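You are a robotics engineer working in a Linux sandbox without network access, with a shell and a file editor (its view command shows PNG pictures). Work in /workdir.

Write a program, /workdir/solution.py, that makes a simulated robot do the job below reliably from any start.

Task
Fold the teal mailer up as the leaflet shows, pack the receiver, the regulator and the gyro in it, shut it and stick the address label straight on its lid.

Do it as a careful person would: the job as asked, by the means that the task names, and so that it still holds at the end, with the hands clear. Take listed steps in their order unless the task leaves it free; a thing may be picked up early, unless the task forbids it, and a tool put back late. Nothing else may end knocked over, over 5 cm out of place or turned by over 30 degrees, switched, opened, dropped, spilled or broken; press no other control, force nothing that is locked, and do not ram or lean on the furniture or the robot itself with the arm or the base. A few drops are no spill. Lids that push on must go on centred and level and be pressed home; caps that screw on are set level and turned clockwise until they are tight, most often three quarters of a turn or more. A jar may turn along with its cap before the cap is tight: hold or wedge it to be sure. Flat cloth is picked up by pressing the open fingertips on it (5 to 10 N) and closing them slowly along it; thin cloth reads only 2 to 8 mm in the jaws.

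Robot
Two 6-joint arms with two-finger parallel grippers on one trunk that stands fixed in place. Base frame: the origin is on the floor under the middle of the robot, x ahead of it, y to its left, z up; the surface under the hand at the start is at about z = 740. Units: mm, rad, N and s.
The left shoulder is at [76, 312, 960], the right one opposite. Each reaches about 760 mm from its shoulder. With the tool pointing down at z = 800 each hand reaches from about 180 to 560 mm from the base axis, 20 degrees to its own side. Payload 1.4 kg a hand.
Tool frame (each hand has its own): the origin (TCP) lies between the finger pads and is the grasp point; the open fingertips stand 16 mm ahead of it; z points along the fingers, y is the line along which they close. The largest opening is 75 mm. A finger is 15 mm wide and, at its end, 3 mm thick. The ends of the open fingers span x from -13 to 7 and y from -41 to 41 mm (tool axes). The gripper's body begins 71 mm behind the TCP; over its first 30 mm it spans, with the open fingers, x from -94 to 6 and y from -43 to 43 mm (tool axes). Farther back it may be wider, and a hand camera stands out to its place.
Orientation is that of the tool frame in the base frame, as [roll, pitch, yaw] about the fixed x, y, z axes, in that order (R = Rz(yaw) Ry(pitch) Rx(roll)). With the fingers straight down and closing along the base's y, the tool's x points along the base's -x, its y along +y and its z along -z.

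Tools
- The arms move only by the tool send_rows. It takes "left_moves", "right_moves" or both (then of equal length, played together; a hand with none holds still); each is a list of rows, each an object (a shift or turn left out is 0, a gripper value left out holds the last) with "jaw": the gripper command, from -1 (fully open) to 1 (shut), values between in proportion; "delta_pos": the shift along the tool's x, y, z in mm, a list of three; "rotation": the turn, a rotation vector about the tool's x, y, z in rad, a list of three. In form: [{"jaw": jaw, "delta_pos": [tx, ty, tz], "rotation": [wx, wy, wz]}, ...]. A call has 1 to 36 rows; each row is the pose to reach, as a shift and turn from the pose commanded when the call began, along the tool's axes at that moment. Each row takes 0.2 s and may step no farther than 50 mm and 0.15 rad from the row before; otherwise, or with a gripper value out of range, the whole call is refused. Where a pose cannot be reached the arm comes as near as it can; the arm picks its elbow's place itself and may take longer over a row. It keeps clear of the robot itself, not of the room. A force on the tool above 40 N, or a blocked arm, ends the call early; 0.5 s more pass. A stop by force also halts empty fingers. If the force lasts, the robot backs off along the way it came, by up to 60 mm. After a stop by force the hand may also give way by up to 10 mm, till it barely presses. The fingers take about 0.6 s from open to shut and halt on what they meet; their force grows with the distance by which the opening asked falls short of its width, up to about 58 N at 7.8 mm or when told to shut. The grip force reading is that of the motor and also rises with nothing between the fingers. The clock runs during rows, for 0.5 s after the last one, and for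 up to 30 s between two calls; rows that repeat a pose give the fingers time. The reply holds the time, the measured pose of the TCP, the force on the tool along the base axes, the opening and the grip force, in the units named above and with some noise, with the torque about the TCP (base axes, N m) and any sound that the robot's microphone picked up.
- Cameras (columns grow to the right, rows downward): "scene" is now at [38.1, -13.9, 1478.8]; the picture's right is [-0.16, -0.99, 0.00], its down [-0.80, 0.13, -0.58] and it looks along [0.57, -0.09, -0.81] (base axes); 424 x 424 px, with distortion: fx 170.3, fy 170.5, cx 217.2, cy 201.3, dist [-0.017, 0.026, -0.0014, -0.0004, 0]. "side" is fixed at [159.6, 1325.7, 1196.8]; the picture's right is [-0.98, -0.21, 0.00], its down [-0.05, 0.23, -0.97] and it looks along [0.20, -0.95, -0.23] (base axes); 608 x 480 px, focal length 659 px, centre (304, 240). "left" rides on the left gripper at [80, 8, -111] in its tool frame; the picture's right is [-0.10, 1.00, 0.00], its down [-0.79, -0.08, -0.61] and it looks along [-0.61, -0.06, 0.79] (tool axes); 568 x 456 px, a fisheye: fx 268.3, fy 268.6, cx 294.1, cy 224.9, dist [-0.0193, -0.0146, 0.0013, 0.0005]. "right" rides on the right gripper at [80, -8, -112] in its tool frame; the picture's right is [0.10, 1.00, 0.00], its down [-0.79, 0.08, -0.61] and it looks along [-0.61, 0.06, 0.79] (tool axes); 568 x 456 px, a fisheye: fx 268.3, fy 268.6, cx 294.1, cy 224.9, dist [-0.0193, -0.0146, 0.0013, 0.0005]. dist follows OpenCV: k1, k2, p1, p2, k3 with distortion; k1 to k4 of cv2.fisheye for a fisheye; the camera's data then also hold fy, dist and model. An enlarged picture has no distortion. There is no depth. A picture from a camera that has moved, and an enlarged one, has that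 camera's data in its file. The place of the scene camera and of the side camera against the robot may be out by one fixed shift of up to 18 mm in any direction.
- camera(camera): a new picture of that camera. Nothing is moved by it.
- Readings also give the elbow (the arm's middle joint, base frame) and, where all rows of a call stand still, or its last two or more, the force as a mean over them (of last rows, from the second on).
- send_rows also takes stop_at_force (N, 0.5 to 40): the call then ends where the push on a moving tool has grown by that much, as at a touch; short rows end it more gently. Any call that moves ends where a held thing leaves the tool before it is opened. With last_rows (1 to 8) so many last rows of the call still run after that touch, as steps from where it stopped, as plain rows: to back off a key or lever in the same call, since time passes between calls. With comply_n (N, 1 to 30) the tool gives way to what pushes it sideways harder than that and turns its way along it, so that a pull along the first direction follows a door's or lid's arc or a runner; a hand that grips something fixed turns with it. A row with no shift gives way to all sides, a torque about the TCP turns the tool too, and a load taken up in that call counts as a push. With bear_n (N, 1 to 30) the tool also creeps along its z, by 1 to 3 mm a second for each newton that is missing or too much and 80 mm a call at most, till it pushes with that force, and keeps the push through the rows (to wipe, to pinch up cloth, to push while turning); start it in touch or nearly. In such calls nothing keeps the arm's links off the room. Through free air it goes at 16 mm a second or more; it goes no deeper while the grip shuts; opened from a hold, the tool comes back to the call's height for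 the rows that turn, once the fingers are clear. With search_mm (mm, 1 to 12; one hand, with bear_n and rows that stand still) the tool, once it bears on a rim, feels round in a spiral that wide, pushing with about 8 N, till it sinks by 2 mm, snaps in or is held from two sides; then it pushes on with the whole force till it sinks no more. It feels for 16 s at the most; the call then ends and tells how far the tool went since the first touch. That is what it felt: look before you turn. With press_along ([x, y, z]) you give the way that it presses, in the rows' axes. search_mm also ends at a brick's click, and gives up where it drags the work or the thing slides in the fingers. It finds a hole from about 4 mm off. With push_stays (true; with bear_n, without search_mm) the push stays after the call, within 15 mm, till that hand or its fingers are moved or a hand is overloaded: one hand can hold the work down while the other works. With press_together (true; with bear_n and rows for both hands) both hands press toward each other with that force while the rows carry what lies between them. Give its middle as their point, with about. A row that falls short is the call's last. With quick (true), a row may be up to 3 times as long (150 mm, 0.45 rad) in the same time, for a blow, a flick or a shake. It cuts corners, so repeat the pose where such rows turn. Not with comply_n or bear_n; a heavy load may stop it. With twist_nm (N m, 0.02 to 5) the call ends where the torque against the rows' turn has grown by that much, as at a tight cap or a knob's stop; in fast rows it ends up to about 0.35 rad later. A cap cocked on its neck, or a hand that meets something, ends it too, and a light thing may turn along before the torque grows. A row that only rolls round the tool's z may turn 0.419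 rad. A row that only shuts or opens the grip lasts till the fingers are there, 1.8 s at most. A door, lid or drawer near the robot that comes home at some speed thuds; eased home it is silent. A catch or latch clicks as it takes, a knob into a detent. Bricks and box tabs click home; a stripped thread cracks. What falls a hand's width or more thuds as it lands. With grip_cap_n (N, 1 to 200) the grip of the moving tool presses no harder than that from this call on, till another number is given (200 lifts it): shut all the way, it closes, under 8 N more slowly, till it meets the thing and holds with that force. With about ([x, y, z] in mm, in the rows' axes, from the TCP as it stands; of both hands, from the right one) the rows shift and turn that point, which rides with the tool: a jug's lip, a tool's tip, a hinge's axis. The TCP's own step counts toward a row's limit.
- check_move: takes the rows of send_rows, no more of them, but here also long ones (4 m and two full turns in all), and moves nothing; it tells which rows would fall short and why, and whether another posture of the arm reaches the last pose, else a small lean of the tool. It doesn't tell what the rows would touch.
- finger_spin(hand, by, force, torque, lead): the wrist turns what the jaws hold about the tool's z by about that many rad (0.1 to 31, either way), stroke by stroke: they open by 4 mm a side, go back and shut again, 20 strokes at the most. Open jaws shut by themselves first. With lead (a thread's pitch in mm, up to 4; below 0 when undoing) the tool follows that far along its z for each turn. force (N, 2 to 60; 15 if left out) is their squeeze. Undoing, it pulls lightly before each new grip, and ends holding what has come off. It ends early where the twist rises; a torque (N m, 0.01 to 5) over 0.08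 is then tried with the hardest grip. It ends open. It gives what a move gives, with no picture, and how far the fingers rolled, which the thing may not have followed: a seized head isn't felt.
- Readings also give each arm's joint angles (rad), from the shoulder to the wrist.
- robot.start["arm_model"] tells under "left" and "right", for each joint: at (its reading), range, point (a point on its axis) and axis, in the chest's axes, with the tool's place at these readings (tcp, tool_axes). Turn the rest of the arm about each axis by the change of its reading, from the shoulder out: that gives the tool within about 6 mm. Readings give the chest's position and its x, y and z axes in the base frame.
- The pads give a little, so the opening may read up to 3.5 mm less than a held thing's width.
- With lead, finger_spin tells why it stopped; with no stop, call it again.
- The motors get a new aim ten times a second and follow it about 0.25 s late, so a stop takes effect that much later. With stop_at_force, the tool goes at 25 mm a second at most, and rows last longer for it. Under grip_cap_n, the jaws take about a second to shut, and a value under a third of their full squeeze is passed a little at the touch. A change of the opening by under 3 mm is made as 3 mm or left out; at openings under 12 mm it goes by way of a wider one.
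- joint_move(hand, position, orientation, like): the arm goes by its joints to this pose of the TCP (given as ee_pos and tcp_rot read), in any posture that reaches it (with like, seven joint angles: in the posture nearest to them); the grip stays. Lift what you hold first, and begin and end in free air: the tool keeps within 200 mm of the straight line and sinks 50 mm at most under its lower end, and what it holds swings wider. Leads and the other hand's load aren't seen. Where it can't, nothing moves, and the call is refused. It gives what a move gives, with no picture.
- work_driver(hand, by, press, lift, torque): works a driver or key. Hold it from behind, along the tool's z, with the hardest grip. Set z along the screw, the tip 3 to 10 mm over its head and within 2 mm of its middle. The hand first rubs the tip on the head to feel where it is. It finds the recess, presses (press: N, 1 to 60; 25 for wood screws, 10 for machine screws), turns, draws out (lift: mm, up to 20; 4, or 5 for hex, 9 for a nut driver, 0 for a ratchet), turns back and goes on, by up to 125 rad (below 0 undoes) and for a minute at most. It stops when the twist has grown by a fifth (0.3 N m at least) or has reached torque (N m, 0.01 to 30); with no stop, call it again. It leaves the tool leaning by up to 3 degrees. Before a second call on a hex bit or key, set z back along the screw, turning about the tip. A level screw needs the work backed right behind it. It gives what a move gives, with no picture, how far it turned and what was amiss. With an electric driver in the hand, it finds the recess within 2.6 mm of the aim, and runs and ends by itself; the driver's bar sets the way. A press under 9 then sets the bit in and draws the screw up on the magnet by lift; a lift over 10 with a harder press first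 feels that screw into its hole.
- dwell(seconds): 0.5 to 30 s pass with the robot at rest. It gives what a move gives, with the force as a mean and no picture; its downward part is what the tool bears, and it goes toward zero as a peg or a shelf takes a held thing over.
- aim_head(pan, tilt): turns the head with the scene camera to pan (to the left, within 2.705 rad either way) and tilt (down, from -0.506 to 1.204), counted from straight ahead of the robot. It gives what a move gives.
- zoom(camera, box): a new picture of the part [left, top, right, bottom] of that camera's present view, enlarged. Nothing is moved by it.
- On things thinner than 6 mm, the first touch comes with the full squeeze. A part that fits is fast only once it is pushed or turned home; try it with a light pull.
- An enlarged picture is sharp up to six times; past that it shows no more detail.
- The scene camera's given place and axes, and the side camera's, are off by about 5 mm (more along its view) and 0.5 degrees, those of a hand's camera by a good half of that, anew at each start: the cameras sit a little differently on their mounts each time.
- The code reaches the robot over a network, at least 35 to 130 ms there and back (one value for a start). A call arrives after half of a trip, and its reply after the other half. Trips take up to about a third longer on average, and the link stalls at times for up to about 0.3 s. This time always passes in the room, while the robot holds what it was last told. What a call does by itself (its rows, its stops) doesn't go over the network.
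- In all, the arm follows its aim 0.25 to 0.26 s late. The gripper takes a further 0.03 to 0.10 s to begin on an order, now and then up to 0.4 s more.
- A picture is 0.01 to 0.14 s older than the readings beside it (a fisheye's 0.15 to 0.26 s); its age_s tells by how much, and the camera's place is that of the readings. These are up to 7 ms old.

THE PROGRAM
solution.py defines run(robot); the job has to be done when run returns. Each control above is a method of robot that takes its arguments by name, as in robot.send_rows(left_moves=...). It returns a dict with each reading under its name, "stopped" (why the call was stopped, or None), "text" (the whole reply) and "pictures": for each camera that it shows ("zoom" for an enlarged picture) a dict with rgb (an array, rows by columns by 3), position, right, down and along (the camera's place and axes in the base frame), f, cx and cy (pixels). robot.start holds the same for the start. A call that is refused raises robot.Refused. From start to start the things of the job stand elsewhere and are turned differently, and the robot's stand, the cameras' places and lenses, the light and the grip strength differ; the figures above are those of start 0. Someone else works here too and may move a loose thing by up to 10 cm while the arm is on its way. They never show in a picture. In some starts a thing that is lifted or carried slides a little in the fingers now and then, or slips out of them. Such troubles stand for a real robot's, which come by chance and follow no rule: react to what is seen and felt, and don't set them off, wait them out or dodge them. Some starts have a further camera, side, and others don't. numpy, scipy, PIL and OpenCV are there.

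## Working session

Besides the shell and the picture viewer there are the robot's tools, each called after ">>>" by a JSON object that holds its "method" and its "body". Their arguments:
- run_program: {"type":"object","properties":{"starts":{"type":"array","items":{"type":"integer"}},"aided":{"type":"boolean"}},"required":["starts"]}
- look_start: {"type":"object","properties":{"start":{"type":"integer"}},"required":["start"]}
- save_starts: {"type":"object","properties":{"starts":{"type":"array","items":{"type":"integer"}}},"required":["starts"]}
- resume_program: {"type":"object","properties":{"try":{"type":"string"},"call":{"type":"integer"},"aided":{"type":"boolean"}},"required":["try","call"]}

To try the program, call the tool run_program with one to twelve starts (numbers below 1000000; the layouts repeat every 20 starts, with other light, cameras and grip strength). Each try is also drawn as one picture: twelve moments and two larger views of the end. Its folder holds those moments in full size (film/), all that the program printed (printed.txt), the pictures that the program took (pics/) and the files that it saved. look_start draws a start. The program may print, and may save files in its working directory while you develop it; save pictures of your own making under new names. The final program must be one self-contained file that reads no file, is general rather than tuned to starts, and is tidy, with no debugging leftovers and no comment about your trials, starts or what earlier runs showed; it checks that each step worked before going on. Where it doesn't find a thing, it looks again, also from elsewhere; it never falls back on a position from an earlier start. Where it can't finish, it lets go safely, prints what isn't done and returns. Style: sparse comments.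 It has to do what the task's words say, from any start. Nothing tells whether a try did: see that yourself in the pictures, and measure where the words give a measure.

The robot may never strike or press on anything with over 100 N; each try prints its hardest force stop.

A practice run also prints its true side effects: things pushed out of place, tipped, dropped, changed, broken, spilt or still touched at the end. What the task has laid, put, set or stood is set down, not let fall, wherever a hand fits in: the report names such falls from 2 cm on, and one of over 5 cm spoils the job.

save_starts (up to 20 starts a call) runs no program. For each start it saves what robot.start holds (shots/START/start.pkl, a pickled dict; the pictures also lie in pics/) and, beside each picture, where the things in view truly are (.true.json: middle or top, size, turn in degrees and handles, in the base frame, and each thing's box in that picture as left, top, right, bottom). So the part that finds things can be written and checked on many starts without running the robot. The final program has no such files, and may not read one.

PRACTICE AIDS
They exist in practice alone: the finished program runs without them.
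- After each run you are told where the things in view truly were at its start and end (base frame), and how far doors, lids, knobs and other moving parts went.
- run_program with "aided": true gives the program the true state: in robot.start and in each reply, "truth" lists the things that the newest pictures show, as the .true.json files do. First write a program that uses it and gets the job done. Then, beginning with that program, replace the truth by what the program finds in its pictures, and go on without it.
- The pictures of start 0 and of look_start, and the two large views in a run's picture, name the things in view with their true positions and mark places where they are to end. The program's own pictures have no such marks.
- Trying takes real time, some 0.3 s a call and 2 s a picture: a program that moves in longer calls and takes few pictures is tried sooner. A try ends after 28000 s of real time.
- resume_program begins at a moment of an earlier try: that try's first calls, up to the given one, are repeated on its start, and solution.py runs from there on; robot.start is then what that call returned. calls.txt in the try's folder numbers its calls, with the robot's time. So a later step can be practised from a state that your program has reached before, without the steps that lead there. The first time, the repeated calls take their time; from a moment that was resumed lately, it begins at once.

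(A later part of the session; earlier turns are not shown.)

```bash
cd /workdir && sed -n 130,520p dev/steps.py
```

```text
    def pinch_wing(self, s):
        self.fly(s, at((115, 140, 70), PRY, jaw_for(60)), at((-80, 125, 70), PIN, OPEN))
        self.unmoved()
        self.press(s, (-68, 165, CARD), PIN, OPEN, 18)
        self.pry_wing(s)
        L = self.grip(0)[1]
        low = V(124, 184, 3) + 30 * L[:, 1] * np.sign(L[2, 1])
        self.go(s, [at(low + V(30, 0, 35), L), at(low + V(30, 0, 0))], speed=100)
        self.go(s, [at(low), self.grip(0), at(jaw=SHUT)], speed=50, grip_cap_n=20)
        self.st(s, 'pinch')  #D

    def grip(self, back, front=0, across=0, along=0, wing=None):
        """The pose of the hand that pinches the wing, with the base tipped up about the front crease."""
        B, c, a = rx(np.radians(front)), V(0, -FRONT, 0), back + front
        Q, t = fold({'back': back, 'wing+': np.interp(a, (80, 110), (55, 30)) if wing is None else wing})['wing+']
        R = B @ Q @ rz(np.radians(min(a * 0.75 - 15, 54))) @ ori((-1, 0, 0), (0, -1, 0))
        return at(c + B @ (Q @ V(121, 184, CARD / 2) + t - c) + 10 * R[:, 2], R, F=rx(np.radians(a)) @ V(0, along, across))

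    def lift_lid(self, s):
        self.press(s, (-70, 0, CARD), HOLD, SHUT, 16, [self.off(s, 28)])
        self.go(s, [self.grip(a, 0, 3) for a in np.linspace(0, 70, 7)[1:]], speed=80)
        self.wait(2)
        self.st(s, 'top')  #D
        self.go(s, [self.grip(a) for a in (60, 50, 40)], speed=90)
        self.go(s, hold=[at(F=FREE), self.off(s, 30)])
        self.st(s, 'rest')  #D

    def break_front(self, s):
        self.press(s, (40, -76, CARD), lean(0.45, 0.46, 180), SHUT, 17, work=self.grip(40))
        self.go(s, [self.grip(a, 0, 3, -np.interp(a, (40, 70), (1, 4))) for a in np.linspace(40, 98, 7)[1:]], speed=80)
        self.wait(3)
        self.st(s, 'upright')  #D
        self.go(s, [self.grip(a) for a in (84, 70, 56)] + [self.grip(54, f, 0.5, 2.5) for f in range(10, 61, 10)], speed=80)
        self.st(s, 'top')  #D
        self.go(s, [self.grip(54, 60, 0.5, 2.5, wing) for wing in (10, -10, -28)], speed=80)
        self.wait(2)
        self.st(s, 'untwisted')  #D
        rest = self.grip(56, 35, wing=0)
        self.go(s, [self.grip(55, 56, 0.5, 1.5, -12), self.grip(58, 46, 0.7, wing=0), rest, at(jaw=OPEN), at()], speed=80)
        self.go(s, [at(self.tip(s) - 55 * rest[1][:, 2]), at(jaw=SHUT)], grip_cap_n=200)
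        self.go(s, hold=[at(F=FREE), at((40, -74, 20))], speed=15)
        self.go(s, hold=[at((30, -75, 60)), at((-170, -40, 150))])
        self.fly(s, at((170, -40, 150), ori((-1, 0.35, -1), (1, -1, 0))))
        self.st(s, 'free')  #D

    def break_creases(self):
        """Breaks the long creases, and on the way carries the blank by its wing to where it is folded."""
        if self.angles.get('back', 0) < 15:
            self.park()
            self.survey()
            self.make_room()
            self.side, O, M = self.choose_start()
            if not np.allclose(O + M[0], self.O + self.M[0]):
                self.drag(O, M)
                self.locate()
                self.st(1, 'located')  #D
            self.pinch_wing(self.side)
        else:
            p, R, _, _ = self.grip(self.angles['back'], wing=15)
            self.fly(self.side, at(p - 70 * R[:, 2], R, jaw_for(60)), at((-130, -40, 70), HOLD))
            self.go(self.side, [at(p), at(jaw=SHUT), at(), at()], speed=60, grip_cap_n=20)
        s = self.side
        need(self.pinches(s), 'the wing was missed')
        self.lift_lid(s)
        self.angles.update({'back': 40 if self.pinches(s) else 18, 'wing' + TAG[s]: 55})
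        need(self.pinches(s), 'the wing slipped out')
        place = V(380, np.clip(0, self.right + 240, self.left - 255), TABLE)
        self.glide(s, place, SQUARE, self.grip(40), at((-130, -40, 70), HOLD), speed=70)
        self.st(s, 'carried')  #D
        self.locate('back')
        need(self.pinches(s), 'the wing slipped out')
        self.break_front(s)
        self.angles = {'front': 26, 'back': 45}
        self.locate('front', 'back')
        self.st(1, 'located')  #D
        need(self.angles['front'] > 12 and self.angles['back'] > 25, 'the long creases did not break')

    def crease_front(self, rest):
        R = lean(-0.9, 0.08, -4)

        def push(a, force=0, gap=0):
            edge = folded('front', (34, -119.3, 0), {'front': a})
            face = folded('front', (34, -np.interp(a, (90, 135), (96, 104)), 0), {'front': a})
            tip = edge - UP * min(20, edge[2] - 8) if a < 85 else face
            way = V(-0.1, sind(max(a, 90)), min(cosd(a), 0.2 * cosd(a)))
            return at(tip + V(0, 37.5 - gap, 4), R, OPEN, force * way)
        start = push(rest, 0, 11)[0]
        self.press(1, (-55, 30, CARD), lean(0.55, 0, 180), jaw_for(30), 20,
                   work=[at(start + UP * 60, R, OPEN), at(start + UP * 25)])
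        self.go(1, at(start), speed=40)
        angles = np.linspace(rest, 138, 11)
        force = np.interp(angles, (rest, 50, 80, 95, 120, 138), (1, 3, 4.2, 5.5, 6.5, 9))
        self.go(1, [push(*af) for af in zip(angles, force)], [at(F=(0, -0.3 * f, -20)) for f in force], speed=40)
        self.wait(3)
        self.st(1, 'over')  #D
        self.go(1, [push(120, 4), push(100, 1), push(84), push(68), at(push(68)[0] + V(30, 0, 60))], at(F=(0, 0, -20)), speed=90)
        self.st(1, 'free')  #D

    def on_lid(self, a, force=0, y=238, clear=0, drag=0):
        """The shut fingers behind the back wall or the lid, with the wall at this angle."""
        R = ori(blend(a, (40, 90, 122), [(-1, 0.65, -0.6), (-1, 0.25, -0.7), (-0.8, -0.1, -1)]),
                (0, -1, np.interp(a, (40, 75), (-0.9, 0))))
        panel = 'tuck' if y > TUCK else 'lid' if y > LID else 'back'
        p, R, jaw, F = behind(panel, (np.interp(y, (106, 238), (36, 58)), y), {'back': a}, R, force)
        return at(p + V(clear, 0, 0), R, jaw, F - drag * force * V(0, cosd(a), sind(a)))

    def crease_back(self, rest):
        push = self.on_lid
        self.press(1, (-203, 0, CARD), lean(0.55, 0, 180), OPEN, 18, [self.off(1, 28), at((-203, 0, 40))],
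                   work=[at((150, -20, 160)), push(75, clear=50)])
        self.go(1, [push(rest + 10, clear=42), push(rest - 9, clear=42), push(rest - 9)], speed=120)
        self.go(1, [push(a, np.interp(a, (rest, rest * 1.8), (0, 2.6))) for a in np.linspace(rest, 134, 10)], speed=110)
        self.st(1, 'tuck')  #D
        self.go(1, [push(133, 170 / (y - FRONT), y, drag=0.5) for y in (215, 185, 160, 140)], speed=70)
        self.st(1, 'wall')  #D
        for force in (7, 9.5, 11.5, 13.5):
            self.go(1, push(147, force, 140, drag=0.15), speed=25)
            _, y, z = self.felt(1)
            self.st(1, (force, round(np.degrees(np.arctan2(z - CARD / 2, y - FRONT)))))  #D
            if np.degrees(np.arctan2(z - CARD / 2, y - FRONT)) > 148:
                break
        self.wait(3)
        self.st(1, 'over')  #D
        self.go(1, [push(138, 2, 140), push(122, 0, 175), *map(push, (116, 104, 92, 79)), push(79, clear=90)], speed=140)
        self.st(1, 'free')  #D

    def fold_walls(self):
        if self.angles['front'] < 55:
            self.crease_front(self.angles['front'])
            self.angles['front'] = 78
            self.locate('front', 'back')
            self.st(1, 'located')  #D
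            need(self.angles['front'] > 55, 'the front wall does not stay up')
        self.crease_back(self.angles['back'])
        self.go(1, at((190, -40, 150)), [at(F=FREE), self.off(1, 40), at((-170, -40, 170))])
        self.angles.update({'back': 86, 'back ear+': -9, 'back ear-': -9})
        self.locate('front', 'back')
        self.st(1, 'located')  #D
        need(self.angles['back'] > 74, 'the back wall does not stay up')

    def hold_front(self, s):
        """The holding hand pinches the front wall, keeps it upright and bears on it."""
        p, R = PINCH
        self.go(s, hold=at(p + V(0, -8, 55), R, OPEN))
        self.unmoved()
        self.go(s, hold=at(p + V(0, -8, 0)), speed=90)
        self.go(s, hold=[at(p, jaw=jaw_for(20)), at(jaw=SHUT), at(), at(), at(F=-15 * UP)], speed=15)
        self.st(s, 'holds', True)  #D
        need(self.pinches(s, 1), 'the front wall was missed')

    def shift(self, s, x, y):
        """The holding hand slides the mailer along the table and sets it square."""
        self.go(s, hold=at(F=FREE))
        self.O, self.M = V(x, y, TABLE), SQUARE
        self.go(s, hold=[at(*PINCH), at(), at(F=-15 * UP)], speed=70)
        self.st(s, 'shifted', True)  #D

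    def let_go(self, s):
        self.go(s, hold=[at(F=FREE), at(jaw=jaw_for(30)), at(), at(self.tip(s, 1) + V(-20, 0, 60))], speed=100)
        self.go(s, hold=mirrored(at(*ASIDE, SHUT)))

    def stand_back(self, s):
        push = self.on_lid
        self.go(s, [at((190, 40, 170)), push(60, clear=90), push(60)])
        self.go(s, [push(75, 0.5), push(92, 1.5)], speed=110)
        self.st(s, 'stood')  #D
        self.go(s, [push(78), push(78, clear=90), at((200, 0, 170))])
        self.st(s, 'free')  #D

    def fold_ear(self, s, wall):
        back, ear = wall == 'back', wall + ' ear+'

        def push(e, force=0):
            R = lean(*blend(e, range(0, 151, 30), EAR_LEANS[wall]))
            point = blend(e, (30, 100), [(132, 80), (127, 85)]) * (1, 1 if back else -1)
            p, *rest = behind(ear, point, {wall: np.interp(e, (80, 150), (87, 77 if back else 87)), ear: e}, R, force)
            return at(p + V(wider, 0, 0), *rest)
        for wider in (0, 7, 12):
            start = push(-42)
            self.go(s, [at(start[0] + (V(50, 0, 55) if back else V(10, 0, 70)), start[1], SHUT), start])
            self.go(s, [push(e, np.interp(e, (0, 150), (1.5, 2.6))) for e in range(-26, 157, 13)], speed=70)
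            self.wait(4)
            self.st(s, wall)  #D
            lag = np.linalg.norm(self.tip(s) - self.felt(s))
            self.go(s, [push(e) for e in (130, 105, 80, 65)] + [at(push(65)[0] + V(45, -10, 55))], speed=100)
            self.st(s, 'free')  #D
            if lag < 25:
                break
        need(lag < 25, 'an ear did not fold in')
        self.angles[wall + ' ear' + TAG[s]] = 92 if back else 96

    def raise_side(self, s):
        """The holding hand lifts the mailer till the fingers get under the side flap's edge.
        They follow that edge up with the lightest push, which spares the two outer creases."""
        def push(x, z, a, across=0, along=0):
            F = across * V(-sind(a), 0, cosd(a)) - along * V(cosd(a), 0, sind(a))
            return at((x, -4, z), lean(np.interp(a, (35, 60), (-0.7, -0.45)), 0.55, -90), SHUT, F)

        def arc(angles, force):
            return [push(SIDE + r * cosd(a) + 2, r * sind(a) + 2, a, force) for a in angles for r in [122 - a / 3]]
        before = self.felt(s, 1)
        self.go(s, [push(245, 85, 0), push(240, 8, 0)], [at(F=FREE), at(PINCH[0] + (52 if s < 0 else 33) * UP)], speed=100)
        self.go(s, push(217, 8, 0), speed=50)
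        self.st(s, 'under', True)  #D
        self.go(s, [push(self.felt(s)[0] - 5, 9, 14, 0.8, 0.8), at()], [at(PINCH[0], F=(1, 0, 0)), at(F=-15 * UP)], speed=35)
        self.st(s, 'down', True)  #D
        self.O = self.O + self.M @ ((self.felt(s, 1) - before) * V(s, 1, 0))
        for _ in range(4):
            x, _, z = ry(np.radians(-8)) @ (self.felt(s) + V(6 - SIDE, 0, 20))
            self.go(s, push(x + SIDE - 6, z - 20, np.degrees(np.arctan2(z, x)), 1, 0.9), speed=50)
            self.st(s, 'half')  #D
        self.go(s, arc((52, 62, 74, 86, 97), 1.6), speed=70)
        self.st(s, 'raised', True)  #D
        if s < 0:  # the lid's weight has bent the back wall out, and its ear would be in the way
            self.go(s, arc((80, 60, 38), 0) + [push(225, 85, 38)], speed=110)
            self.stand_back(s)
            self.go(s, [push(225, 85, 38), *arc([38], 0)])
            self.go(s, arc((52, 62, 74, 86, 95), 1.2), speed=70)
            self.st(s, 'again', True)  #D

    def roll_side(self, s):
        def bend(a, r, force, width=66):
            R = lean(np.interp(a, (45, 120), (-0.45, -0.05)), 0.58, -90)
            top = min(max(a - 13, 0.55 * a), 95)
            Q, t = fold({'outer+': 90, 'top+': top, 'inner+': a - top})['inner+']
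            tip = Q @ V(INNER + r, -12, 0) + t - corner(R, Q[:, 2]) * V(0, 1, 1) - 1.5 * Q[:, 2] * V(1, 0, 0)
            force = force * blend(a, (20, 45, 90, 135), [(-1, 0, -0.25), (-0.8, 0, -0.6), (-0.2, 0, -1), (0.2, 0, -1)])
            return at(tip + R[:, 1] * np.sign(R[0, 1]) * width / 2, R, jaw_for(width), force)
        self.fold_ear(s, 'back')
        if s < 0:
            self.stand_back(s)
        self.fold_ear(s, 'front')
        self.raise_side(s)
        self.go(s, bend(5, 22, 1.5), speed=80)
        self.st(s, 'open')  #D
        way = [bend(*w) for w in ((18, 22, 4.5), (32, 22, 7), (48, 22, 6), (66, 22, 5.5), (84, 23, 5.5), (102, 26, 6),
                                  (118, 29, 7), (135, 34, 5), (148, 40, 3.8))]
        for part in (way[:3], way[3:6], way[6:]):
            if np.linalg.norm(self.tip(s) - self.felt(s)) > 22:
                return False
            self.go(s, part, [at(F=(-0.6 * w[3][0], 0, -15)) for w in part], speed=26)
            self.st(s, 'rolling')  #D
        return True

    def reroll_side(self, s):
        """Gets astride a side wall that has sprung open, and stands it up again."""
        if s < 0:
            self.stand_back(s)
        R = lean(-0.5, 0.58, -90)
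        self.go(s, [at((150, -25, 120), R, jaw_for(40)), at((132, -10, 78))])
        self.st(s, 'above')  #D
        for way in (at((116, -10, 53)), at((96, -10, 60), lean(-0.3, 0.58, -90), F=(-1, 0, 0)),
                    at((76, -10, 52), ASTRIDE, F=(-2, 0, -2)), at((76, -10, 24), F=(-1, 0, -4))):
            self.go(s, way, speed=35)
            self.st(s, 'reroll')  #D

    def seat(self, s):
        """Squeezes the rolled wall shut, then lets the fingers slide down it, which drags its tabs into the slots."""
        h, astride = self.hands(s)[0], at((90, -10, 20), ASTRIDE, F=FREE)
        self.go(s, astride, at(F=-15 * UP), speed=40)
        self.go(s, at(jaw=jaw_for(35)))
        for k, grip in enumerate((9, 9, 7, 11)):
            if k:
                self.go(s, [at(F=FREE), at(jaw=jaw_for(20)), at(), at(), astride], speed=40, grip_cap_n=200)
            for _ in range(5):
                self.go(s, [at(jaw=jaw_for(24))] * 2 + [at(jaw=SHUT)] * 3)
                self.st(s, 'shut')  #D
                if self.width(h) < 9.5:
                    break
            if self.clicks < 2 and self.width(h) > 5:
                self.go(s, at(jaw=SHUT), grip_cap_n=grip)
                self.go(s, [at(F=-14 * UP), at((90, -10, 13))] + [at()] * 3, speed=12)
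                self.st(s, 'slid')  #D
            if self.clicks >= 2 or self.width(h) <= 5:
                break
        self.go(s, [at(F=FREE), at(jaw=jaw_for(35)), at(), at(), at((90, -28, 90))], grip_cap_n=200)

    def press_side(self, s):
        self.go(s, at((86, -15, 90), lean(-0.1, 0.45, -60), SHUT))
        for x in (86, 82):
            self.go(s, [at(F=FREE), at((x, -8, 78))])
            self.st(s, 'let go')  #D
            self.go(s, [at((x, -6, 66)), at(F=-22 * UP), at()], speed=15)
            self.st(s, 'pressed')  #D
        self.go(s, [at(F=FREE), at((92, -20, 95))])

    def note_side(self, s, state):
        self.angles.update(zip([name + TAG[s] for name in ('outer', 'top', 'inner')], SIDE_STATES[state]))
        return state

    def see_side(self, s):
        """Looks how far out a side wall reaches."""
        def card(x, z):
            P = self.O + V(*[(s * x, y, z) for y in (-25, 0, 25)]) @ self.M.T
            return among(sample(cam['kinds'], project(cam, P)), 'teal').sum() > 1
        self.go(s, at(*ASIDE))
        cam = self.scene_view(self.O + self.M @ V(130 * s, 0, 30), 130)
        self.st(s, f'seen {card(165, 20)} {card(117, 32)}')  #D
        return self.note_side(s, 'flat' if card(165, 20) else 'sprung' if card(117, 32) else 'standing')

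    def lock_side(self, s, state):
        """Goes on with a side wall till both tabs click, or till it stands by itself after being seated and pressed anew."""
        for _ in range(4):
            if state == 'sprung':
                self.reroll_side(s)
            elif state == 'standing':
                self.go(s, [at((100, -40, 140), ASTRIDE, jaw_for(35)), at((90, -28, 90))])
            elif self.roll_side(s):
                state = self.note_side(s, 'sprung')
            if state != 'flat':
                self.seat(s)
            if self.clicks or state == 'standing':
                self.press_side(s)
            if self.clicks >= 2:
                return
            self.go(s, [at(F=FREE), at((100, -40, 160))], at(F=-15 * UP))
            before, state = state, self.see_side(s)
            if before == state == 'standing':
                return
        raise Stuck('the tabs of a side wall did not click')

    def close_side(self, s):
        """Folds in the ears of one side and rolls its wall over them."""
        self.hold_front(s)
        self.shift(s, self.depth, max(0, self.right + 360) if s > 0 else np.clip(0, self.right + 232, self.left - 270))
        self.angles['front'] = 87
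        self.locate(*['back'] * (s < 0))
        self.st(s, 'located')  #D
        if 'outer' + TAG[s] in self.angles:
            self.lock_side(s, self.see_side(s))
        else:
            self.clicks = 0
            self.lock_side(s, self.note_side(s, 'flat'))
        self.angles.update(WALLS[s], front=89, back=89)
        self.go(s, at(*ASIDE))
        if s > 0:
            self.shift(s, self.depth, max(min(0, self.left - 290), self.right + 300))
        self.let_go(s)
        self.locate()
        self.st(1, 'located')  #D

    def spot(self, cam, colour, shape, centre, reach, turns=range(0, 180, 10), rise=1):
        """Looks for a solid of one colour around a place. Gives where it stands and how it is turned, or None."""
        place = lambda x: (centre + shift + x[:3], rz(spin + x[3]))
        for pale in (None, colour):
            shift, spin, score = search(sort_colours(cam, pale), colour, [shape + centre], centre, reach, turns, 2)
            x, _, agree, share = fit(cam, colour, lambda x: [place(x)[0] + shape @ place(x)[1].T],
                                     (4 + rise, 4 + rise, rise, 0.15), 6 + rise / 2)
            print('  spot', colour, place(x)[0], np.degrees(spin + x[3]).round(1), round(score, 2), agree, round(share, 2))  #D
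            if share > 0.6 and agree > (15 if score > 0.5 else 60):
                return place(x)

    def seek(self, colour, shape, z, near, **extra):
        """Looks around a likely place first, then all over the table, then with the hands' cameras."""
        side = np.sign(near[1] - 1)
        for x, y, reach in ((*near[:2], 130), (450, 300 * side, 260), (450, 0, 260), (450, -300 * side, 260)):
            found = self.spot(self.scene_view(V(x, y, z), reach + 50), colour, shape, V(x, y, z), reach, **extra)
            if found:
                return found
        for y in (330, 150):
            self.pair(V(400, 0, TABLE), (y, -20, 200), lean(-0.2, 0.4, -90))
            self.wait(0.5)
            for h, s in SIGN.items():
                found = self.spot(self.hand_view(h), colour, shape, V(420, -s * (y - 30), z), 220, **extra)
                if found:
                    return found

    def pick(self, name, p, P, blind):
        """Takes a part across its width, the fingers leaning as they have to in the box. Gives the side and the lean."""
        colour, size, _ = PARTS[name]
        s = -1 if p[1] > self.O[1] - 60 else 1
        h = self.hands(s)[0]

        def toll(flip, pitch, roll):
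            R = P @ rz(np.radians(flip)) @ rx(np.radians(roll)) @ ry(-np.radians(pitch)) @ ori(-UP, (-1, 0, 0))
            ease = min(self.arm[h].ease(p + UP * z, R) for z in (0, 60))
            return (abs(pitch - 31) / 7) ** 1.5 + (abs(roll) / 6) ** 1.5 + max(21 - ease, 0) ** 2 / 6, pitch, R.tolist()
        for _ in range(4):
            _, pitch, R = min(toll(*o) for o in product((0, 180), range(-11, 46, 7), range(-18, 19, 6)))
            self.move({h: [(self.aim(h)[0] * V(1, 1, 0) + UP * (TABLE + 110),)]})
            self.travel({h: (p + UP * 70, V(*R), jaw_for(size[1] + 26))})
            self.move({h: [(p + UP * 36,)]})
            self.settle(h)
            self.wait(0.5)
            found = self.spot(self.hand_view(h), colour, block(*size), p, 120, rise=7) or (blind and (p - 4 * UP, P))
            if not found:
                return None
            (p, P), before = found, (p, P)
            spin = (turn_of(P @ before[1].T)[2] + np.pi / 2) % np.pi - np.pi / 2
            if np.linalg.norm(p - before[0]) < 20 and abs(spin) < 0.2:
```

```bash
cd /workdir && grep -n "SIDE_STATES" -A4 dev/poses.py; cat dev/final.py; sed -n 790,864p dev/steps.py; cat runs/122_start159/printed.txt; sed -n 110,160p runs/122_start159/calls.txt | cut -c1-220
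```

```text
10:SIDE_STATES = {'flat': (5, 0, 0), 'sprung': (50, 45, 65), 'standing': (90, 90, 90)}
11-# colour, size and place along the mailer
12-PARTS = {'receiver': ('green', (56, 34, 16), 0), 'regulator': ('blue', (52, 32, 18), -48), 'gyro': ('yellow', (42, 30, 16), 48)}
13-LABEL, LABEL_Z, ON_LID = block(85, 70, 0.2), TABLE + 75, V(0, -3, 65)
14-UPRIGHT = range(-140, -39, 5)


def run(robot):
    job = Job(robot)
    plan = job.plan()
    for k, (_, step) in enumerate(plan):
        try:
            step()
        except Exception as trouble:
            with suppress(Stuck):
                job.withdraw()
            print(f'Stopped: {trouble}. Not done:', ', '.join(name for name, _ in plan[k:]))
            return
    print('The mailer is folded, packed, shut and labelled.')
            cam = self.hand_view(h)
            look = lambda reach: self.spot(cam, 'white', LABEL, self.O, reach, UPRIGHT, 3)
            self.O, self.M = look(20) or look(120) or (self.O, self.M)
            print('truth', self.T['address label']['centre'], self.T['address label']['yaw']) if self.T else 0  #D
            need(np.linalg.norm((self.O - found[0])[:2]) < 16, 'the label has been moved')
            need(self.arrive(s, at(start, R)) and self.arrive(s, at(0.8 * start + 0.2 * low), speed=40)
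                 and self.arrive(s, at(low), speed=40), 'the label is out of reach')
            self.grasps.clear()
            self.go(s, [at(jaw=jaw_for(14)), at(), at(), at(tip - 2 * UP), at()], grip_cap_n=20)
            self.st(s, 'astride')  #D
            self.go(s, [at(tip - 2 * UP, R), at(jaw=SHUT), at(), at()])
            skew = s * turn_of(self.pose(h)[1] @ self.world(s, at(tip, R))[1].T)[2]
            print('skew', np.degrees(skew))  #D
            self.lab(s, 'label')  #D
            self.go(s, [at(tip + d) for d in PEEL], speed=25)
            self.lab(s, 'peeled')  #D
        finally:
            self.O, self.M = box
        return s, heading, lay, found[0], np.clip(skew, -0.05, 0.05)

    def lay_label(self, s, heading, tilt, feeder, skew):
        """Lays the label down from its far corner, and pins it while the jaws let go."""
        def hold(lift, up=0):
            tip, R = on_label(heading, *tilt, lift)
            return at(spin @ tip + DRIFT + ON_LID + up * UP, spin @ R)
        h, spin = self.hands(s)[0], rz(TWIST + 1.4 * skew)
        self.move({h: [at(self.aim(h)[0] + 45 * UP)]})
        self.fly(s, hold(1, 65))
        need(not self.spot(self.scene_view(feeder, 130), 'white', LABEL, feeder, 8, UPRIGHT), 'the label was missed')
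        self.fly(s, hold=at((-150, 30, 150), DAB, SHUT))
        self.locate()
        self.go(s, hold(1, 30))
        self.settle(h)
        self.go(s, hold(1, 12), speed=60)
        self.lab(s, 'over'); self.mark()  #D
        self.go(s, [hold(lift) for lift in np.linspace(1, 0, 5)], speed=15)
        self.lab(s, 'laid')  #D
        self.go(s, hold=[at((-5, 10, 100)), at((-5, 10, 76))])
        self.go(s, hold=[at((-5, 10, 65)), at(F=-8 * UP)], speed=15)
        out = self.tip(s) + on_label(0, *tilt)[1] @ V(-32, 0, -15)
        self.go(s, [at(jaw=jaw_for(12)), at(), at(), at(out)], speed=20, grip_cap_n=200)
        self.lab(s, 'out')  #D
        self.go(s, at(out + V(50, 20, 35)), [at(F=FREE), self.off(s, 90)])
        self.fly(s, at(*ASIDE, SHUT))
        return s

    def label_on_lid(self):
        self.park()
        self.locate()
        centre = self.O + self.M @ ON_LID
        return self.spot(self.scene_view(centre, 140), 'white', LABEL, centre, 60, UPRIGHT)

    def stick_label(self):
        s = 1 if self.label_on_lid() else self.lay_label(*self.take_label())
        self.fly(s, hold=at((0, 0, 100), DAB, SHUT))
        dabs = []
        for x, y in ((28, -22), (28, 22), (-28, 22), (-28, -22), (0, -22), (0, 22)):
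            dabs += [at((x, y, 80)), at((x, y, 65)), at(F=-7 * UP), at(F=FREE), at((x, y, 80))]
        self.go(s, hold=dabs + [at((-150, 0, 150))], speed=40)
        self.lab(s, 'dabbed')  #D
        found = self.label_on_lid()
        need(found, 'the label is not on the lid')
        need(abs(turn_of(self.M.T @ found[1])[2]) < np.radians(5), 'the label is not straight')

    def plan(self):
        return [('finding the mailer', self.size_up),
                ('breaking its long creases', lambda: self.retry(self.break_creases)),
                ('the front and back walls', lambda: self.retry(self.fold_walls)),
                ('the left side', lambda: self.retry(lambda: self.close_side(-1))),
                ('the right side', lambda: self.retry(lambda: self.close_side(1))),
                ('packing the parts', lambda: self.retry(self.pack_all)),
                ('the right wing', lambda: self.retry(lambda: self.fold_flaps(1))),
                ('the left wing and the tuck flap', lambda: self.retry(lambda: self.fold_flaps(-1))),
                ('shutting the lid', lambda: self.retry(self.close_lid)),
                ('the label', lambda: self.retry(self.stick_label, 6))]
Trying again: a hand ran into something.
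Trying again: the mailer is not in sight.
Stopped: the mailer is not in sight. Not done: the left side, the right side, packing the parts, the right wing, the left wing and the tuck flap, shutting the lid, the label
110 248.1 s send_rows
111 252.0 s send_rows
112 253.0 s send_rows
113 254.3 s send_rows
114 255.6 s send_rows
115 256.9 s send_rows
116 259.6 s send_rows
117 262.0 s send_rows
118 264.6 s send_rows
119 266.5 s send_rows
120 268.9 s send_rows
121 270.7 s send_rows
122 273.4 s send_rows
123 274.6 s send_rows
124 276.4 s send_rows
125 278.3 s send_rows
126 280.5 s send_rows
127 281.5 s send_rows
128 282.6 s send_rows
129 284.6 s send_rows
130 286.8 s send_rows
131 288.3 s send_rows
132 289.1 s send_rows
133 290.8 s send_rows
134 293.0 s send_rows
135 294.4 s send_rows
136 296.7 s send_rows
137 298.0 s send_rows
138 301.1 s send_rows
139 302.0 s joint_move
140 302.8 s joint_move
141 302.9 s zoom
142 303.2 s zoom
143 303.4 s zoom
144 303.6 s camera
145 306.4 s send_rows
146 306.5 s zoom
147 306.7 s zoom
148 307.0 s zoom
149 307.2 s camera
150 307.4 s camera
151 308.4 s send_rows
152 310.0 s send_rows
153 311.6 s send_rows
154 312.8 s send_rows
155 315.9 s send_rows
156 316.7 s joint_move
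157 317.6 s joint_move
158 317.7 s zoom
159 317.9 s zoom
160 318.1 s zoom
```

```bash
cd /workdir && sed -n 1,120p dev/eyes.py; cat dev/sight.py | sed -n 1,128p; ls runs/122_start159 runs/122_start159/pics | tail -60
```

```text
# ---------------------------------------------------------------- hands and eyes

VIEWS = [((140, -30, 190), (0, 0.6, -125)), ((140, 100, 190), (-1.6, 0.2, -160)), ((140, 40, 150), (-1.6, 0.6, -90)),
         ((80, 40, 150), (-1.6, 0.6, 15)), ((80, 100, 120), (-1, -0.15, 15)), ((140, 100, 45), (0, 0.2, -55)),
         ((140, -30, 45), (0, -0.15, -55)), ((110, 30, 45), (-0.3, 0.55, -90))]


class Eyes(Motion):
    """Keeps track of the mailer (O, M, angles) and moves the hands in its frame."""

    def __init__(self, robot):
        super().__init__(robot)
        self.O, self.M, self.angles = V(400, 0, TABLE), SQUARE, {}
        self.head, self.scene, self.mount = np.zeros(6), None, {}
        for h, arm in self.arm.items():
            cam, (p, R) = camera_of(robot.start['pictures'][h]), arm.read
            self.mount[h] = R.T @ (cam['p'] - p), R.T @ cam['R']

    def hands(self, s):
        return HANDS[::s]

    def world(self, s, point):
        p, R, jaw, F = (*point, None, None, None)[:4]
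        M = self.M * V(s, 1, 1)
        return (None if p is None else self.O + M @ V(*p), None if R is None else M @ R * V(1, s, 1), jaw,
                None if F is None else M @ V(*F))

    def go(self, s, work=None, hold=None, speed=180.0, rate=0.65, **extra):
        paths = {h: [self.world(s, w) for w in (way if isinstance(way, list) else [way])]
                 for h, way in zip(self.hands(s), (work, hold)) if way is not None}
        return self.unhindered(self.move(paths, speed, rate, **extra))

    def fly(self, s, work=None, hold=None):
        goals = {h: self.world(s, w)[:3] for h, w in zip(self.hands(s), (work, hold)) if w is not None}
        return self.unhindered(self.travel(goals))

    def unhindered(self, done):
        stop = self.reply['stopped']
        need(not stop or 'left the tool' in stop, 'a hand ran into something')
        return done

    def pair(self, spot, p, R):
        """Both hands go to mirrored poses about a spot on the table."""
        self.travel({h: (spot + SQUARE @ (V(s, 1, 1) * p), SQUARE * V(s, 1, 1) @ R * V(1, s, 1), SHUT) for h, s in SIGN.items()})

    def park(self):
        self.pair(V(400, 0, TABLE), (400, -170, 210), lean(0, 0, -125))

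    def tip(self, s, k=0):
        """Where the working (k = 0) or the holding hand's fingertips are meant to be."""
        return V(s, 1, 1) * (self.M.T @ (self.aim(self.hands(s)[k])[0] - self.O))

    def felt(self, s, k=0):
        """Where they are."""
        return V(s, 1, 1) * (self.M.T @ (self.pose(self.hands(s)[k])[0] - self.O))

    def pinches(self, s, k=0):
        return 1.2 < self.width(self.hands(s)[k]) < 8

    def wait(self, seconds):
        self.call('dwell', seconds=seconds)

    def hand_view(self, h):
        cam = camera_of(self.call('camera', camera=h)['pictures'][h])
        p, R = self.arm[h].eye(self.arm[h].q)
        return sort_colours({**cam, 'p': p + R @ self.mount[h][0], 'R': R @ self.mount[h][1]})

    def scene_view(self, centre=None, half=None):
        """The head's whole picture, or an enlarged one of the place around a point."""
        if centre is None:
            cam = camera_of(self.call('camera', camera='scene')['pictures']['scene'])
            self.scene = {**cam, 'rgb': None, 'size': cam['rgb'].shape[1::-1]}
        else:
            half = min(half * self.scene['f'] / np.linalg.norm(centre - self.scene['p']), min(self.scene['size']) / 2 - 1)
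            u = np.clip(project(self.scene, centre), half, V(*self.scene['size']) - half)
            cam = camera_of(self.call('zoom', camera='scene', box=np.r_[u - half, u + half].tolist())['pictures']['zoom'])
        return sort_colours({**cam, 'p': cam['p'] + self.head[:3], 'R': turn(self.head[3:]) @ cam['R']})

    def fit_flat(self, cam):
        O, M = self.O, self.M
        x, _, agree, share = fit(cam, 'teal', lambda x: mailer(O + V(*x[:2], 0), rz(x[2]) @ M, {}), (15, 15, 0.1), 14)
        return (O + V(*x[:2], 0), rz(x[2]) @ M) if agree > 100 and share > 0.8 else None

    def find_blank(self):
        cam = self.scene_view()
        self.O, self.M = V(380, 0, TABLE), SQUARE
        shift, spin, _ = search(cam, 'teal', mailer(self.O, self.M, {}), self.O, 280, range(-180, 180, 4), 5)
        self.O, self.M = self.O + shift, rz(spin) @ self.M
        cam = self.scene_view(self.O + 80 * self.M[:, 1], 330)
        found = self.fit_flat(cam)
        if found:
            self.O, self.M = found
            return cam

    def gauge(self, h, first):
        """Where a hand stands against the flat blank, by its camera, and how sure that is."""
        cam, arm, blank = self.hand_view(h), self.arm[h], mailer(self.O, self.M, {})
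        p, R = arm.eye(arm.q)
        x, doubt, agree, share = fit(cam, 'teal', lambda x: [p + x[:3] + (P - p) @ turn(x[3:]).T for P in blank],
                                     [12] * 3 + [0.06] * 3, 36 if first else 24)
        if not (agree > 100 and share > 0.8): print(h, x[:3], np.degrees(x[3:]), agree, round(share, 2), np.sqrt(np.diag(doubt))[:3])  #D
        if agree > 100 and share > 0.8:
            back = self.M.T @ turn(-x[3:])
            weight = np.linalg.cholesky(np.linalg.inv(doubt + np.diag([0.7 ** 2] * 3 + [0.003 ** 2] * 3))).T
            return h, arm.q, self.M.T @ (p - self.O) - back @ x[:3], back @ R, weight

    def adjust(self, views, O, M):
        """Fits both arms' errors and the blank's place to all that the hands saw. Gives the worst misfit."""
        spread = np.r_[Arm.SPREAD, Arm.SPREAD, 15, 15, 0.03]
        cals = lambda x: dict(zip(HANDS, x[:36].reshape(2, 18)))

        def misfit(x):
            out, cal, origin, axes = [x / spread], cals(x), O + V(*x[36:38], 0), rz(x[38]) @ M
            for h, q, p, R, weight in views:
                at_p, at_R = self.arm[h].eye(q, cal[h])
                out.append(weight @ np.r_[origin + axes @ p - at_p, turn_of(axes @ R @ at_R.T)])
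            return np.concatenate(out)
        best = least_squares(misfit, np.zeros(39), x_scale=spread, max_nfev=5)
        for h, cal in cals(best.x).items():
            self.arm[h].cal = cal
# ---------------------------------------------------------------- sight
# A solid is a list of prisms, each two matching rings of points. Tints are log(R/G), log(B/G).

TINTS = {'table': (0.19, -0.33), 'grey': (0, 0), 'teal': (-0.62, 0), 'green': (-0.48, -0.45),
         'blue': (-0.26, 0.38), 'yellow': (0.17, -1.2), 'white': (9, 9)}
INKS = {'teal': (-1, 0.6, 0.4), 'green': (-0.5, 1, -0.5), 'blue': (-0.7, -0.3, 1), 'yellow': (0.5, 0.5, -1), 'white': (0, 0, 0.6)}
KIND = {name: k for k, name in enumerate(TINTS)}
BEHIND = {'teal': ('table',), 'white': ('table', 'teal', 'grey')}


def sort_colours(cam, pale=None):
    """Gives each pixel a kind, with the table as the measure of cast and brightness. One kind may be pale from glare."""
    cam['soft'] = cv2.GaussianBlur(cam['rgb'].astype(np.float32), (0, 0), 0.7)
    level = np.log(cam['soft'] + 4)
    tint = level[..., ::2] - level[..., 1:2]
    wood = (np.linalg.norm(tint - TINTS['table'], axis=-1) < 0.16) & (level[..., 1] > 4)
    light = np.median(level[wood][:, 1]) if wood.sum() > 500 else 5.0
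    if wood.sum() > 500:
        tint = tint - np.median(tint[wood], 0) + TINTS['table']
    kinds = np.argmin([np.min([((tint - V(*t) * k) ** 2).sum(-1) for k in ((1, 0.55) if name == pale else (1,))], 0)
                       for name, t in TINTS.items()], 0)
    kinds[level[..., 1] < light - 1.9] = KIND['grey']
    kinds[(kinds == KIND['grey']) & (level[..., 1] > light - 0.3)] = KIND['white']
    cam['kinds'] = kinds
    return cam


def among(kinds, *names):
    return np.isin(kinds, [KIND[name] for name in names])


def sample(image, u, order=0, outside=-1):
    return map_coordinates(image, [u[..., 1] - 0.5, u[..., 0] - 0.5], order=order, cval=outside)


def prism(outline, height, step=5):
    corners = np.array(outline, float)
    ring = [a + (b - a) * t for a, b in zip(corners, np.roll(corners, -1, 0))
            for n in [max(int(np.linalg.norm(b - a) / step), 1)] for t in np.r_[0.001, np.arange(0.5, n) / n, 0.999]]
    return np.array([np.c_[ring, [z] * len(ring)] for z in (0, height)])


def block(length, width, height):
    return prism(V((-1, -1), (1, -1), (1, 1), (-1, 1)) * (length / 2, width / 2), height, 3)


def paint(shape, rings):
    mask = np.zeros(shape, np.uint8)
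    for ring in rings:
        cv2.fillPoly(mask, [np.round((np.clip(ring, -2000, 3000) - 0.5) * 16).astype(np.int32)], 1, shift=4)
    return mask


def silhouette(cam, solid):
    """The solid's points on its outline in a picture: their numbers, pixels and outward normals."""
    pixels = [project(cam, p) for p in solid]
    mask = paint(cam['kinds'].shape, [ring for p in pixels for ring in p])
    found, first = [], 0
    for u in pixels:
        along = np.roll(u[0], -1, 0) - np.roll(u[0], 1, 0)
        n = along[:, ::-1] * (1, -1) / (np.linalg.norm(along, axis=1, keepdims=True) + 1e-9)
        n *= np.sign((n * np.linalg.norm(along, axis=1, keepdims=True) * u[0]).sum())
        k = np.arange(len(n))
        ring = (u * n).sum(-1).argmax(0)
        found.append((first + ring * len(n) + k, u[ring, k], n))
        first += 2 * len(n)
    k, u, n = (np.concatenate(c) for c in zip(*found))
    free = (sample(mask, u + 1.6 * n, 0, 1) == 0) & (sample(mask, u + 4 * n, 0, 1) == 0)
    return k[free], u[free], n[free]


def fit(cam, colour, model, spread, reach):
    """Moves model(x) till its outline lies on the edges of that colour, seeking them within reach (pixels).
    Gives x, its covariance, the number of points that agree and their share among those in sight."""
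    spread = np.array(spread, float)
    ink = cam['soft'] @ np.float32(INKS[colour])
    classes, behind = cam['kinds'].copy(), BEHIND.get(colour, ('table', 'white', 'teal', 'grey'))
    if colour == 'teal':  # the card's shaded faces look green, and its cut edges like the table
        card = cv2.morphologyEx(np.uint8(among(classes, 'teal', 'green')), cv2.MORPH_CLOSE, np.ones((7, 7), np.uint8))
        classes[card > 0] = KIND['teal']
    points = lambda x: np.vstack([p.reshape(-1, 3) for p in model(x)])
    x = np.zeros(len(spread))
    for r in np.maximum(reach * V(1, 1, 0.8, 0.6, 0.4, 0.25, 0.15, 0.1, 0), 2.5):
        k, u, n = silhouette(cam, model(x))
        s = np.arange(-r - 3, r + 3.01, 0.5)
        line = u[:, None] + s[:, None] * n[:, None]
        kinds, shade = sample(classes, line), sample(ink, line, 1)
        fall = (shade[:, 4:-8] - shade[:, 8:-4]) * among(kinds[:, :-12], colour) * among(kinds[:, 12:], *behind)
        fall = fall * (1 - 0.4 * np.abs(s[6:-6]) / r)
        gap, seen = s[6:-6][fall.argmax(1)], fall.max(1, initial=0) > 4
        J = np.stack([((project(cam, points(x + e)[k]) - u) * n).sum(1) * 100 for e in np.diag(spread / 100)], 1)
        step = np.zeros(len(x))
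        for _ in range(6):
            weight = seen / ((r / 3) ** 2 + (gap - J @ step) ** 2)
            A = J.T @ (J * weight[:, None]) + np.eye(len(x))
            step = np.linalg.solve(A, J.T @ (weight * gap) - x / spread)
        x = x + step * spread
    agree = (seen & (np.abs(gap - J @ step) < 1.6)).sum()
    clash = (among(kinds[:, 0], 'table') | among(kinds[:, -1], colour)).sum()
    return x, np.linalg.inv(A) * np.outer(spread, spread), agree, agree / (agree + clash + 1e-9)


def search(cam, colour, solid, centre, reach, turns, grain=3.0):
    """The shift and turn about a point that lay a solid best over that colour, within reach (mm)."""
    def shadow(P):
        d = P - cam['p']
        return (cam['p'] + d * (centre[2] - cam['p'][2]) / np.minimum(d[..., 2:], -1) - centre)[..., :2] / grain
    half = int(max(np.linalg.norm(shadow(p), axis=-1).max() for p in solid) + 6)
    wide = half + int(reach / grain)
    grid = np.stack(np.meshgrid(*[np.arange(-wide, wide) + 0.5] * 2, 0), -1)[:, :, 0] * grain + centre
    kinds = sample(cam['kinds'], project(cam, grid))
    votes = np.float32(among(kinds, colour)) - among(kinds, *BEHIND.get(colour, ('table', 'white', 'teal')))
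    best = (-np.inf,)
    for a in np.radians(turns):
        mask = paint((2 * half, 2 * half), [half + ring for p in solid for ring in shadow(centre + (p - centre) @ rz(a).T)])
        rim = cv2.dilate(mask, np.ones((9, 9), np.uint8)) - mask
        _, score, _, where = cv2.minMaxLoc(cv2.matchTemplate(votes, mask - np.float32(rim), cv2.TM_CCORR))
        best = max(best, (score / (mask.sum() + rim.sum()), *((V(*where) + half - wide) * grain), a))
    return V(*best[1:3], 0), best[3], best[0]


CARDS = {name: prism(panel[3], CARD) for name, panel in PANELS.items()}


def mailer(O, M, angles):
    return [CARDS[name] @ (M @ R).T + (O + M @ t) for name, (R, t) in fold(angles).items()]


038_left.json
038_left.png
042_right.json
042_right.png
043_left.json
043_left.png
046_zoom.json
046_zoom.png
048_zoom.json
048_zoom.png
051_zoom.json
051_zoom.png
073_zoom.json
073_zoom.png
091_zoom.json
091_zoom.png
100_zoom.json
100_zoom.png
115_zoom.json
115_zoom.png
118_zoom.json
118_zoom.png
124_zoom.json
124_zoom.png
174_zoom.json
174_zoom.png
175_zoom.json
175_zoom.png
176_zoom.json
176_zoom.png
177_right.json
177_right.png
179_zoom.json
179_zoom.png
180_zoom.json
180_zoom.png
181_zoom.json
181_zoom.png
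182_right.json
182_right.png
183_left.json
183_left.png
192_zoom.json
192_zoom.png
193_zoom.json
193_zoom.png
194_zoom.json
194_zoom.png
195_right.json
195_right.png
197_zoom.json
197_zoom.png
198_zoom.json
198_zoom.png
199_zoom.json
199_zoom.png
200_right.json
200_right.png
201_left.json
201_left.png
```

```bash
cd /workdir && cat dev/r2.py; cat mk; cat dev/t27.py; cat dev/box.py
```

```text
def run(robot):
    import sys
    global GRIPS
    out, sys.stdout = sys.stdout, open('out.txt', 'w', buffering=1)
    b = Job(robot)
    def probe(tag):
        for p in ((200, -60, 130), (230, -40, 170)):
            b.go(1, [at(p), at(), at()]); b.st(1, tag); a = b.arm['right']; print('    dq', np.degrees(a.goal - a.q))
    try:
        b.note(robot.start)
        for h in HANDS: b.recover(h)
        b.clicks = 0
        b.go(1, [at(F=FREE), at((96, -30, 100)), at((100, -40, 160))])
        state = b.see_side(1); print(state)
        probe('before'); b.anchor('right'); b.st(1, 'anchored'); probe('after')
        GRIPS = (40, 9)
        b.lock_side(1, state)
        print('LOCKED')
        b.clicks = 0; GRIPS = (9,)
        state = b.see_side(1); print(state)
        b.lock_side(1, state)
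        b.st(1, 'end', True)
    except Exception as e:
        import traceback; traceback.print_exc(file=sys.stdout); print(repr(e), file=out)
    b.save(); sys.stdout.close(); sys.stdout = out
#!/bin/bash
# mk exp.py [run call [start]]
cd /workdir; { cat dev/core.py dev/box.py dev/sight.py dev/poses.py dev/eyes.py; if [ -n "$2" ]; then echo "STATE = '$(base64 -w0 runs/$(printf %03d $2)_start${4:-*}/state$3.pkl)'"; else echo "STATE = None"; fi; cat dev/devlib.py dev/steps.py $1; } > solution.py; python3 -m py_compile solution.py
import sys,glob,pickle,re
exec(''.join(open(f'/workdir/dev/{n}.py').read()+'\n' for n in ('core','box','sight','poses')))
np.set_printoptions(precision=1,suppress=True)
for s in map(int,sys.argv[2].split(',')):
    d=f'/workdir/runs/{int(sys.argv[1]):03d}_start{s}'; txt=open(d+'/out.txt').read().replace('np.float64','')
    txt=txt[txt.rindex('\nlabel ('):]; plan=eval(txt.split('\n')[1][6:]); _,sd,heading,take,lay=plan
    log=pickle.load(open(d+'/log.pkl','rb')); n=lambda tag:int(re.search(r'\[(\d+)\] '+tag,txt)[1])
    st=pickle.load(open(f'{d}/state{n("over")}.pkl','rb')); h=HANDS[::sd][0]; arm=Arm(h); arm.__dict__.update(st['arm'][h])
    def pose(k):
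        r=[l[2] for l in log[:k] if 'left_ee_pos' in l[2]][-1]
        p,R=arm.true(arm.ik(V(*r[h+'_ee_pos']),Rotation.from_euler('xyz',r[h+'_tcp_rot']).as_matrix())[0]); return p+R@TIP,R
    line=txt[:txt.index('\ntruth')].split('\n')[-1]; v=[float(x) for x in re.findall(r'-?\d+\.?\d*',line)]
    S=V(sd,1,1); L=rz(np.radians(v[3])); O,M=st['vars']['O'],st['vars']['M']
    p,R=pose(n('label')); tip,Q=on_label(heading,*take); e1=np.degrees(turn_of(R@(L*S@Q*V(1,sd,1)).T)); d1=L.T@(p-v[:3])-S*tip
    p,R=pose(n('laid')); tip,Q=on_label(heading,*lay); e2=np.degrees(turn_of(R@(M*S@Q*V(1,sd,1)).T)); d2=M.T@(p-O)-S*(tip+ON_LID)
    T={t['name']:t for l in log for t in l[2].get('truth',[])}; m,t=T['teal mailer'],T['address label']
    end=rz(-np.radians(m['yaw']))@(V(*t['centre'])-m['centre'])
    last=[float(x) for x in re.findall(r'-?\d+\.?\d*',[l for l in txt.split('\n') if 'spot white' in l][-1])]
    fs=pickle.load(open(sorted(glob.glob(d+'/state*.pkl'),key=lambda f:int(re.findall(r'state(\d+)',f)[0]))[-1],'rb'))['vars']
    print(s,sd,heading,take,lay,'pinch',L.T@e1,d1[:2],'lay',M.T@e2,d2[:2],'pred',round(e2[2]-e1[2],1),(d2-d1)[:2],'| end',t['yaw']-m['yaw'],round(last[3]-np.degrees(np.arctan2(fs['M'][1,0],fs['M'][0,0])),1),end[:2])
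# ---------------------------------------------------------------- the mailer
# Its frame: the middle of the base on the table, x along it to the right, y toward the lid.

CARD = 3.0
FRONT, SIDE, EAR, LID, TUCK, WING, TOP, INNER = 56.5, 93.2, 90.0, 119.1, 228.4, 83.0, 156.3, 163.05


def both(half):
    return half + [(-x, y) for x, y in half[::-1]]


def make_panels():
    """For each panel: its parent, a point of its crease, the way it extends, its flat outline."""
    ear = [(90, 60), (138.6, 60), (142.2, 63.5), (142.2, 101.5), (117.4, 115.4), (90, 117.5)]
    wing = [(83, 121.5), (95, 125), (108, 132), (121, 145.3), (135.4, 167.8), (135.4, 203), (83, 221.7)]
    panels = {
        'base': (None, (0, 0), (0, 1), both([(SIDE, -FRONT), (SIDE, FRONT)])),
        'front': ('base', (0, -FRONT), (0, -1), both([(4, -109), (10, -114), (11, -119.3), (90, -119.3), (90, -FRONT)])),
        'back': ('base', (0, FRONT), (0, 1), both([(90, FRONT), (90, LID)])),
        'lid': ('back', (0, LID), (0, 1), both([(82.7, LID), (82.7, TUCK)])),
        'tuck': ('lid', (0, TUCK), (0, 1), both([(77, TUCK), (77, 266), (74.5, 275), (67, 282.5), (58, 285)]))}
    for s, tag in ((1, '+'), (-1, '-')):
        for name, parent, at, outline in (
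                ('front ear', 'front', EAR, [(x, -y) for x, y in ear[::-1]]), ('back ear', 'back', EAR, ear),
                ('wing', 'lid', WING, wing),
                ('outer', 'base', SIDE, [(SIDE, -56.8), (TOP, -56.8), (TOP, 56.8), (SIDE, 56.8)]),
                ('top', 'outer' + tag, TOP, [(TOP, -53.3), (INNER, -53.3), (INNER, 53.3), (TOP, 53.3)]),
                ('inner', 'top' + tag, INNER, [(INNER, -53.3), (224, -50.7), (224, 50.7), (INNER, 53.3)])):
            panels[name + tag] = (parent, (s * at, 0), (s, 0), [(s * x, y) for x, y in outline[::s]])
    return panels


PANELS = make_panels()


def fold(angles):
    """For each panel the turn and shift that take its flat points to their places."""
    frames = {}
    for name, (parent, at, way, _) in PANELS.items():
        R, t = frames.get(parent, (np.eye(3), np.zeros(3)))
        Q = turn(V(way[1], -way[0], 0) * np.radians(angles.get(name, 0)))
        c = V(*at, CARD / 2)
        frames[name] = (R @ Q, t + R @ (c - Q @ c))
    return frames


def folded(panel, point, angles):
    R, t = fold(angles)[panel]
    return R @ V(*point) + t
```

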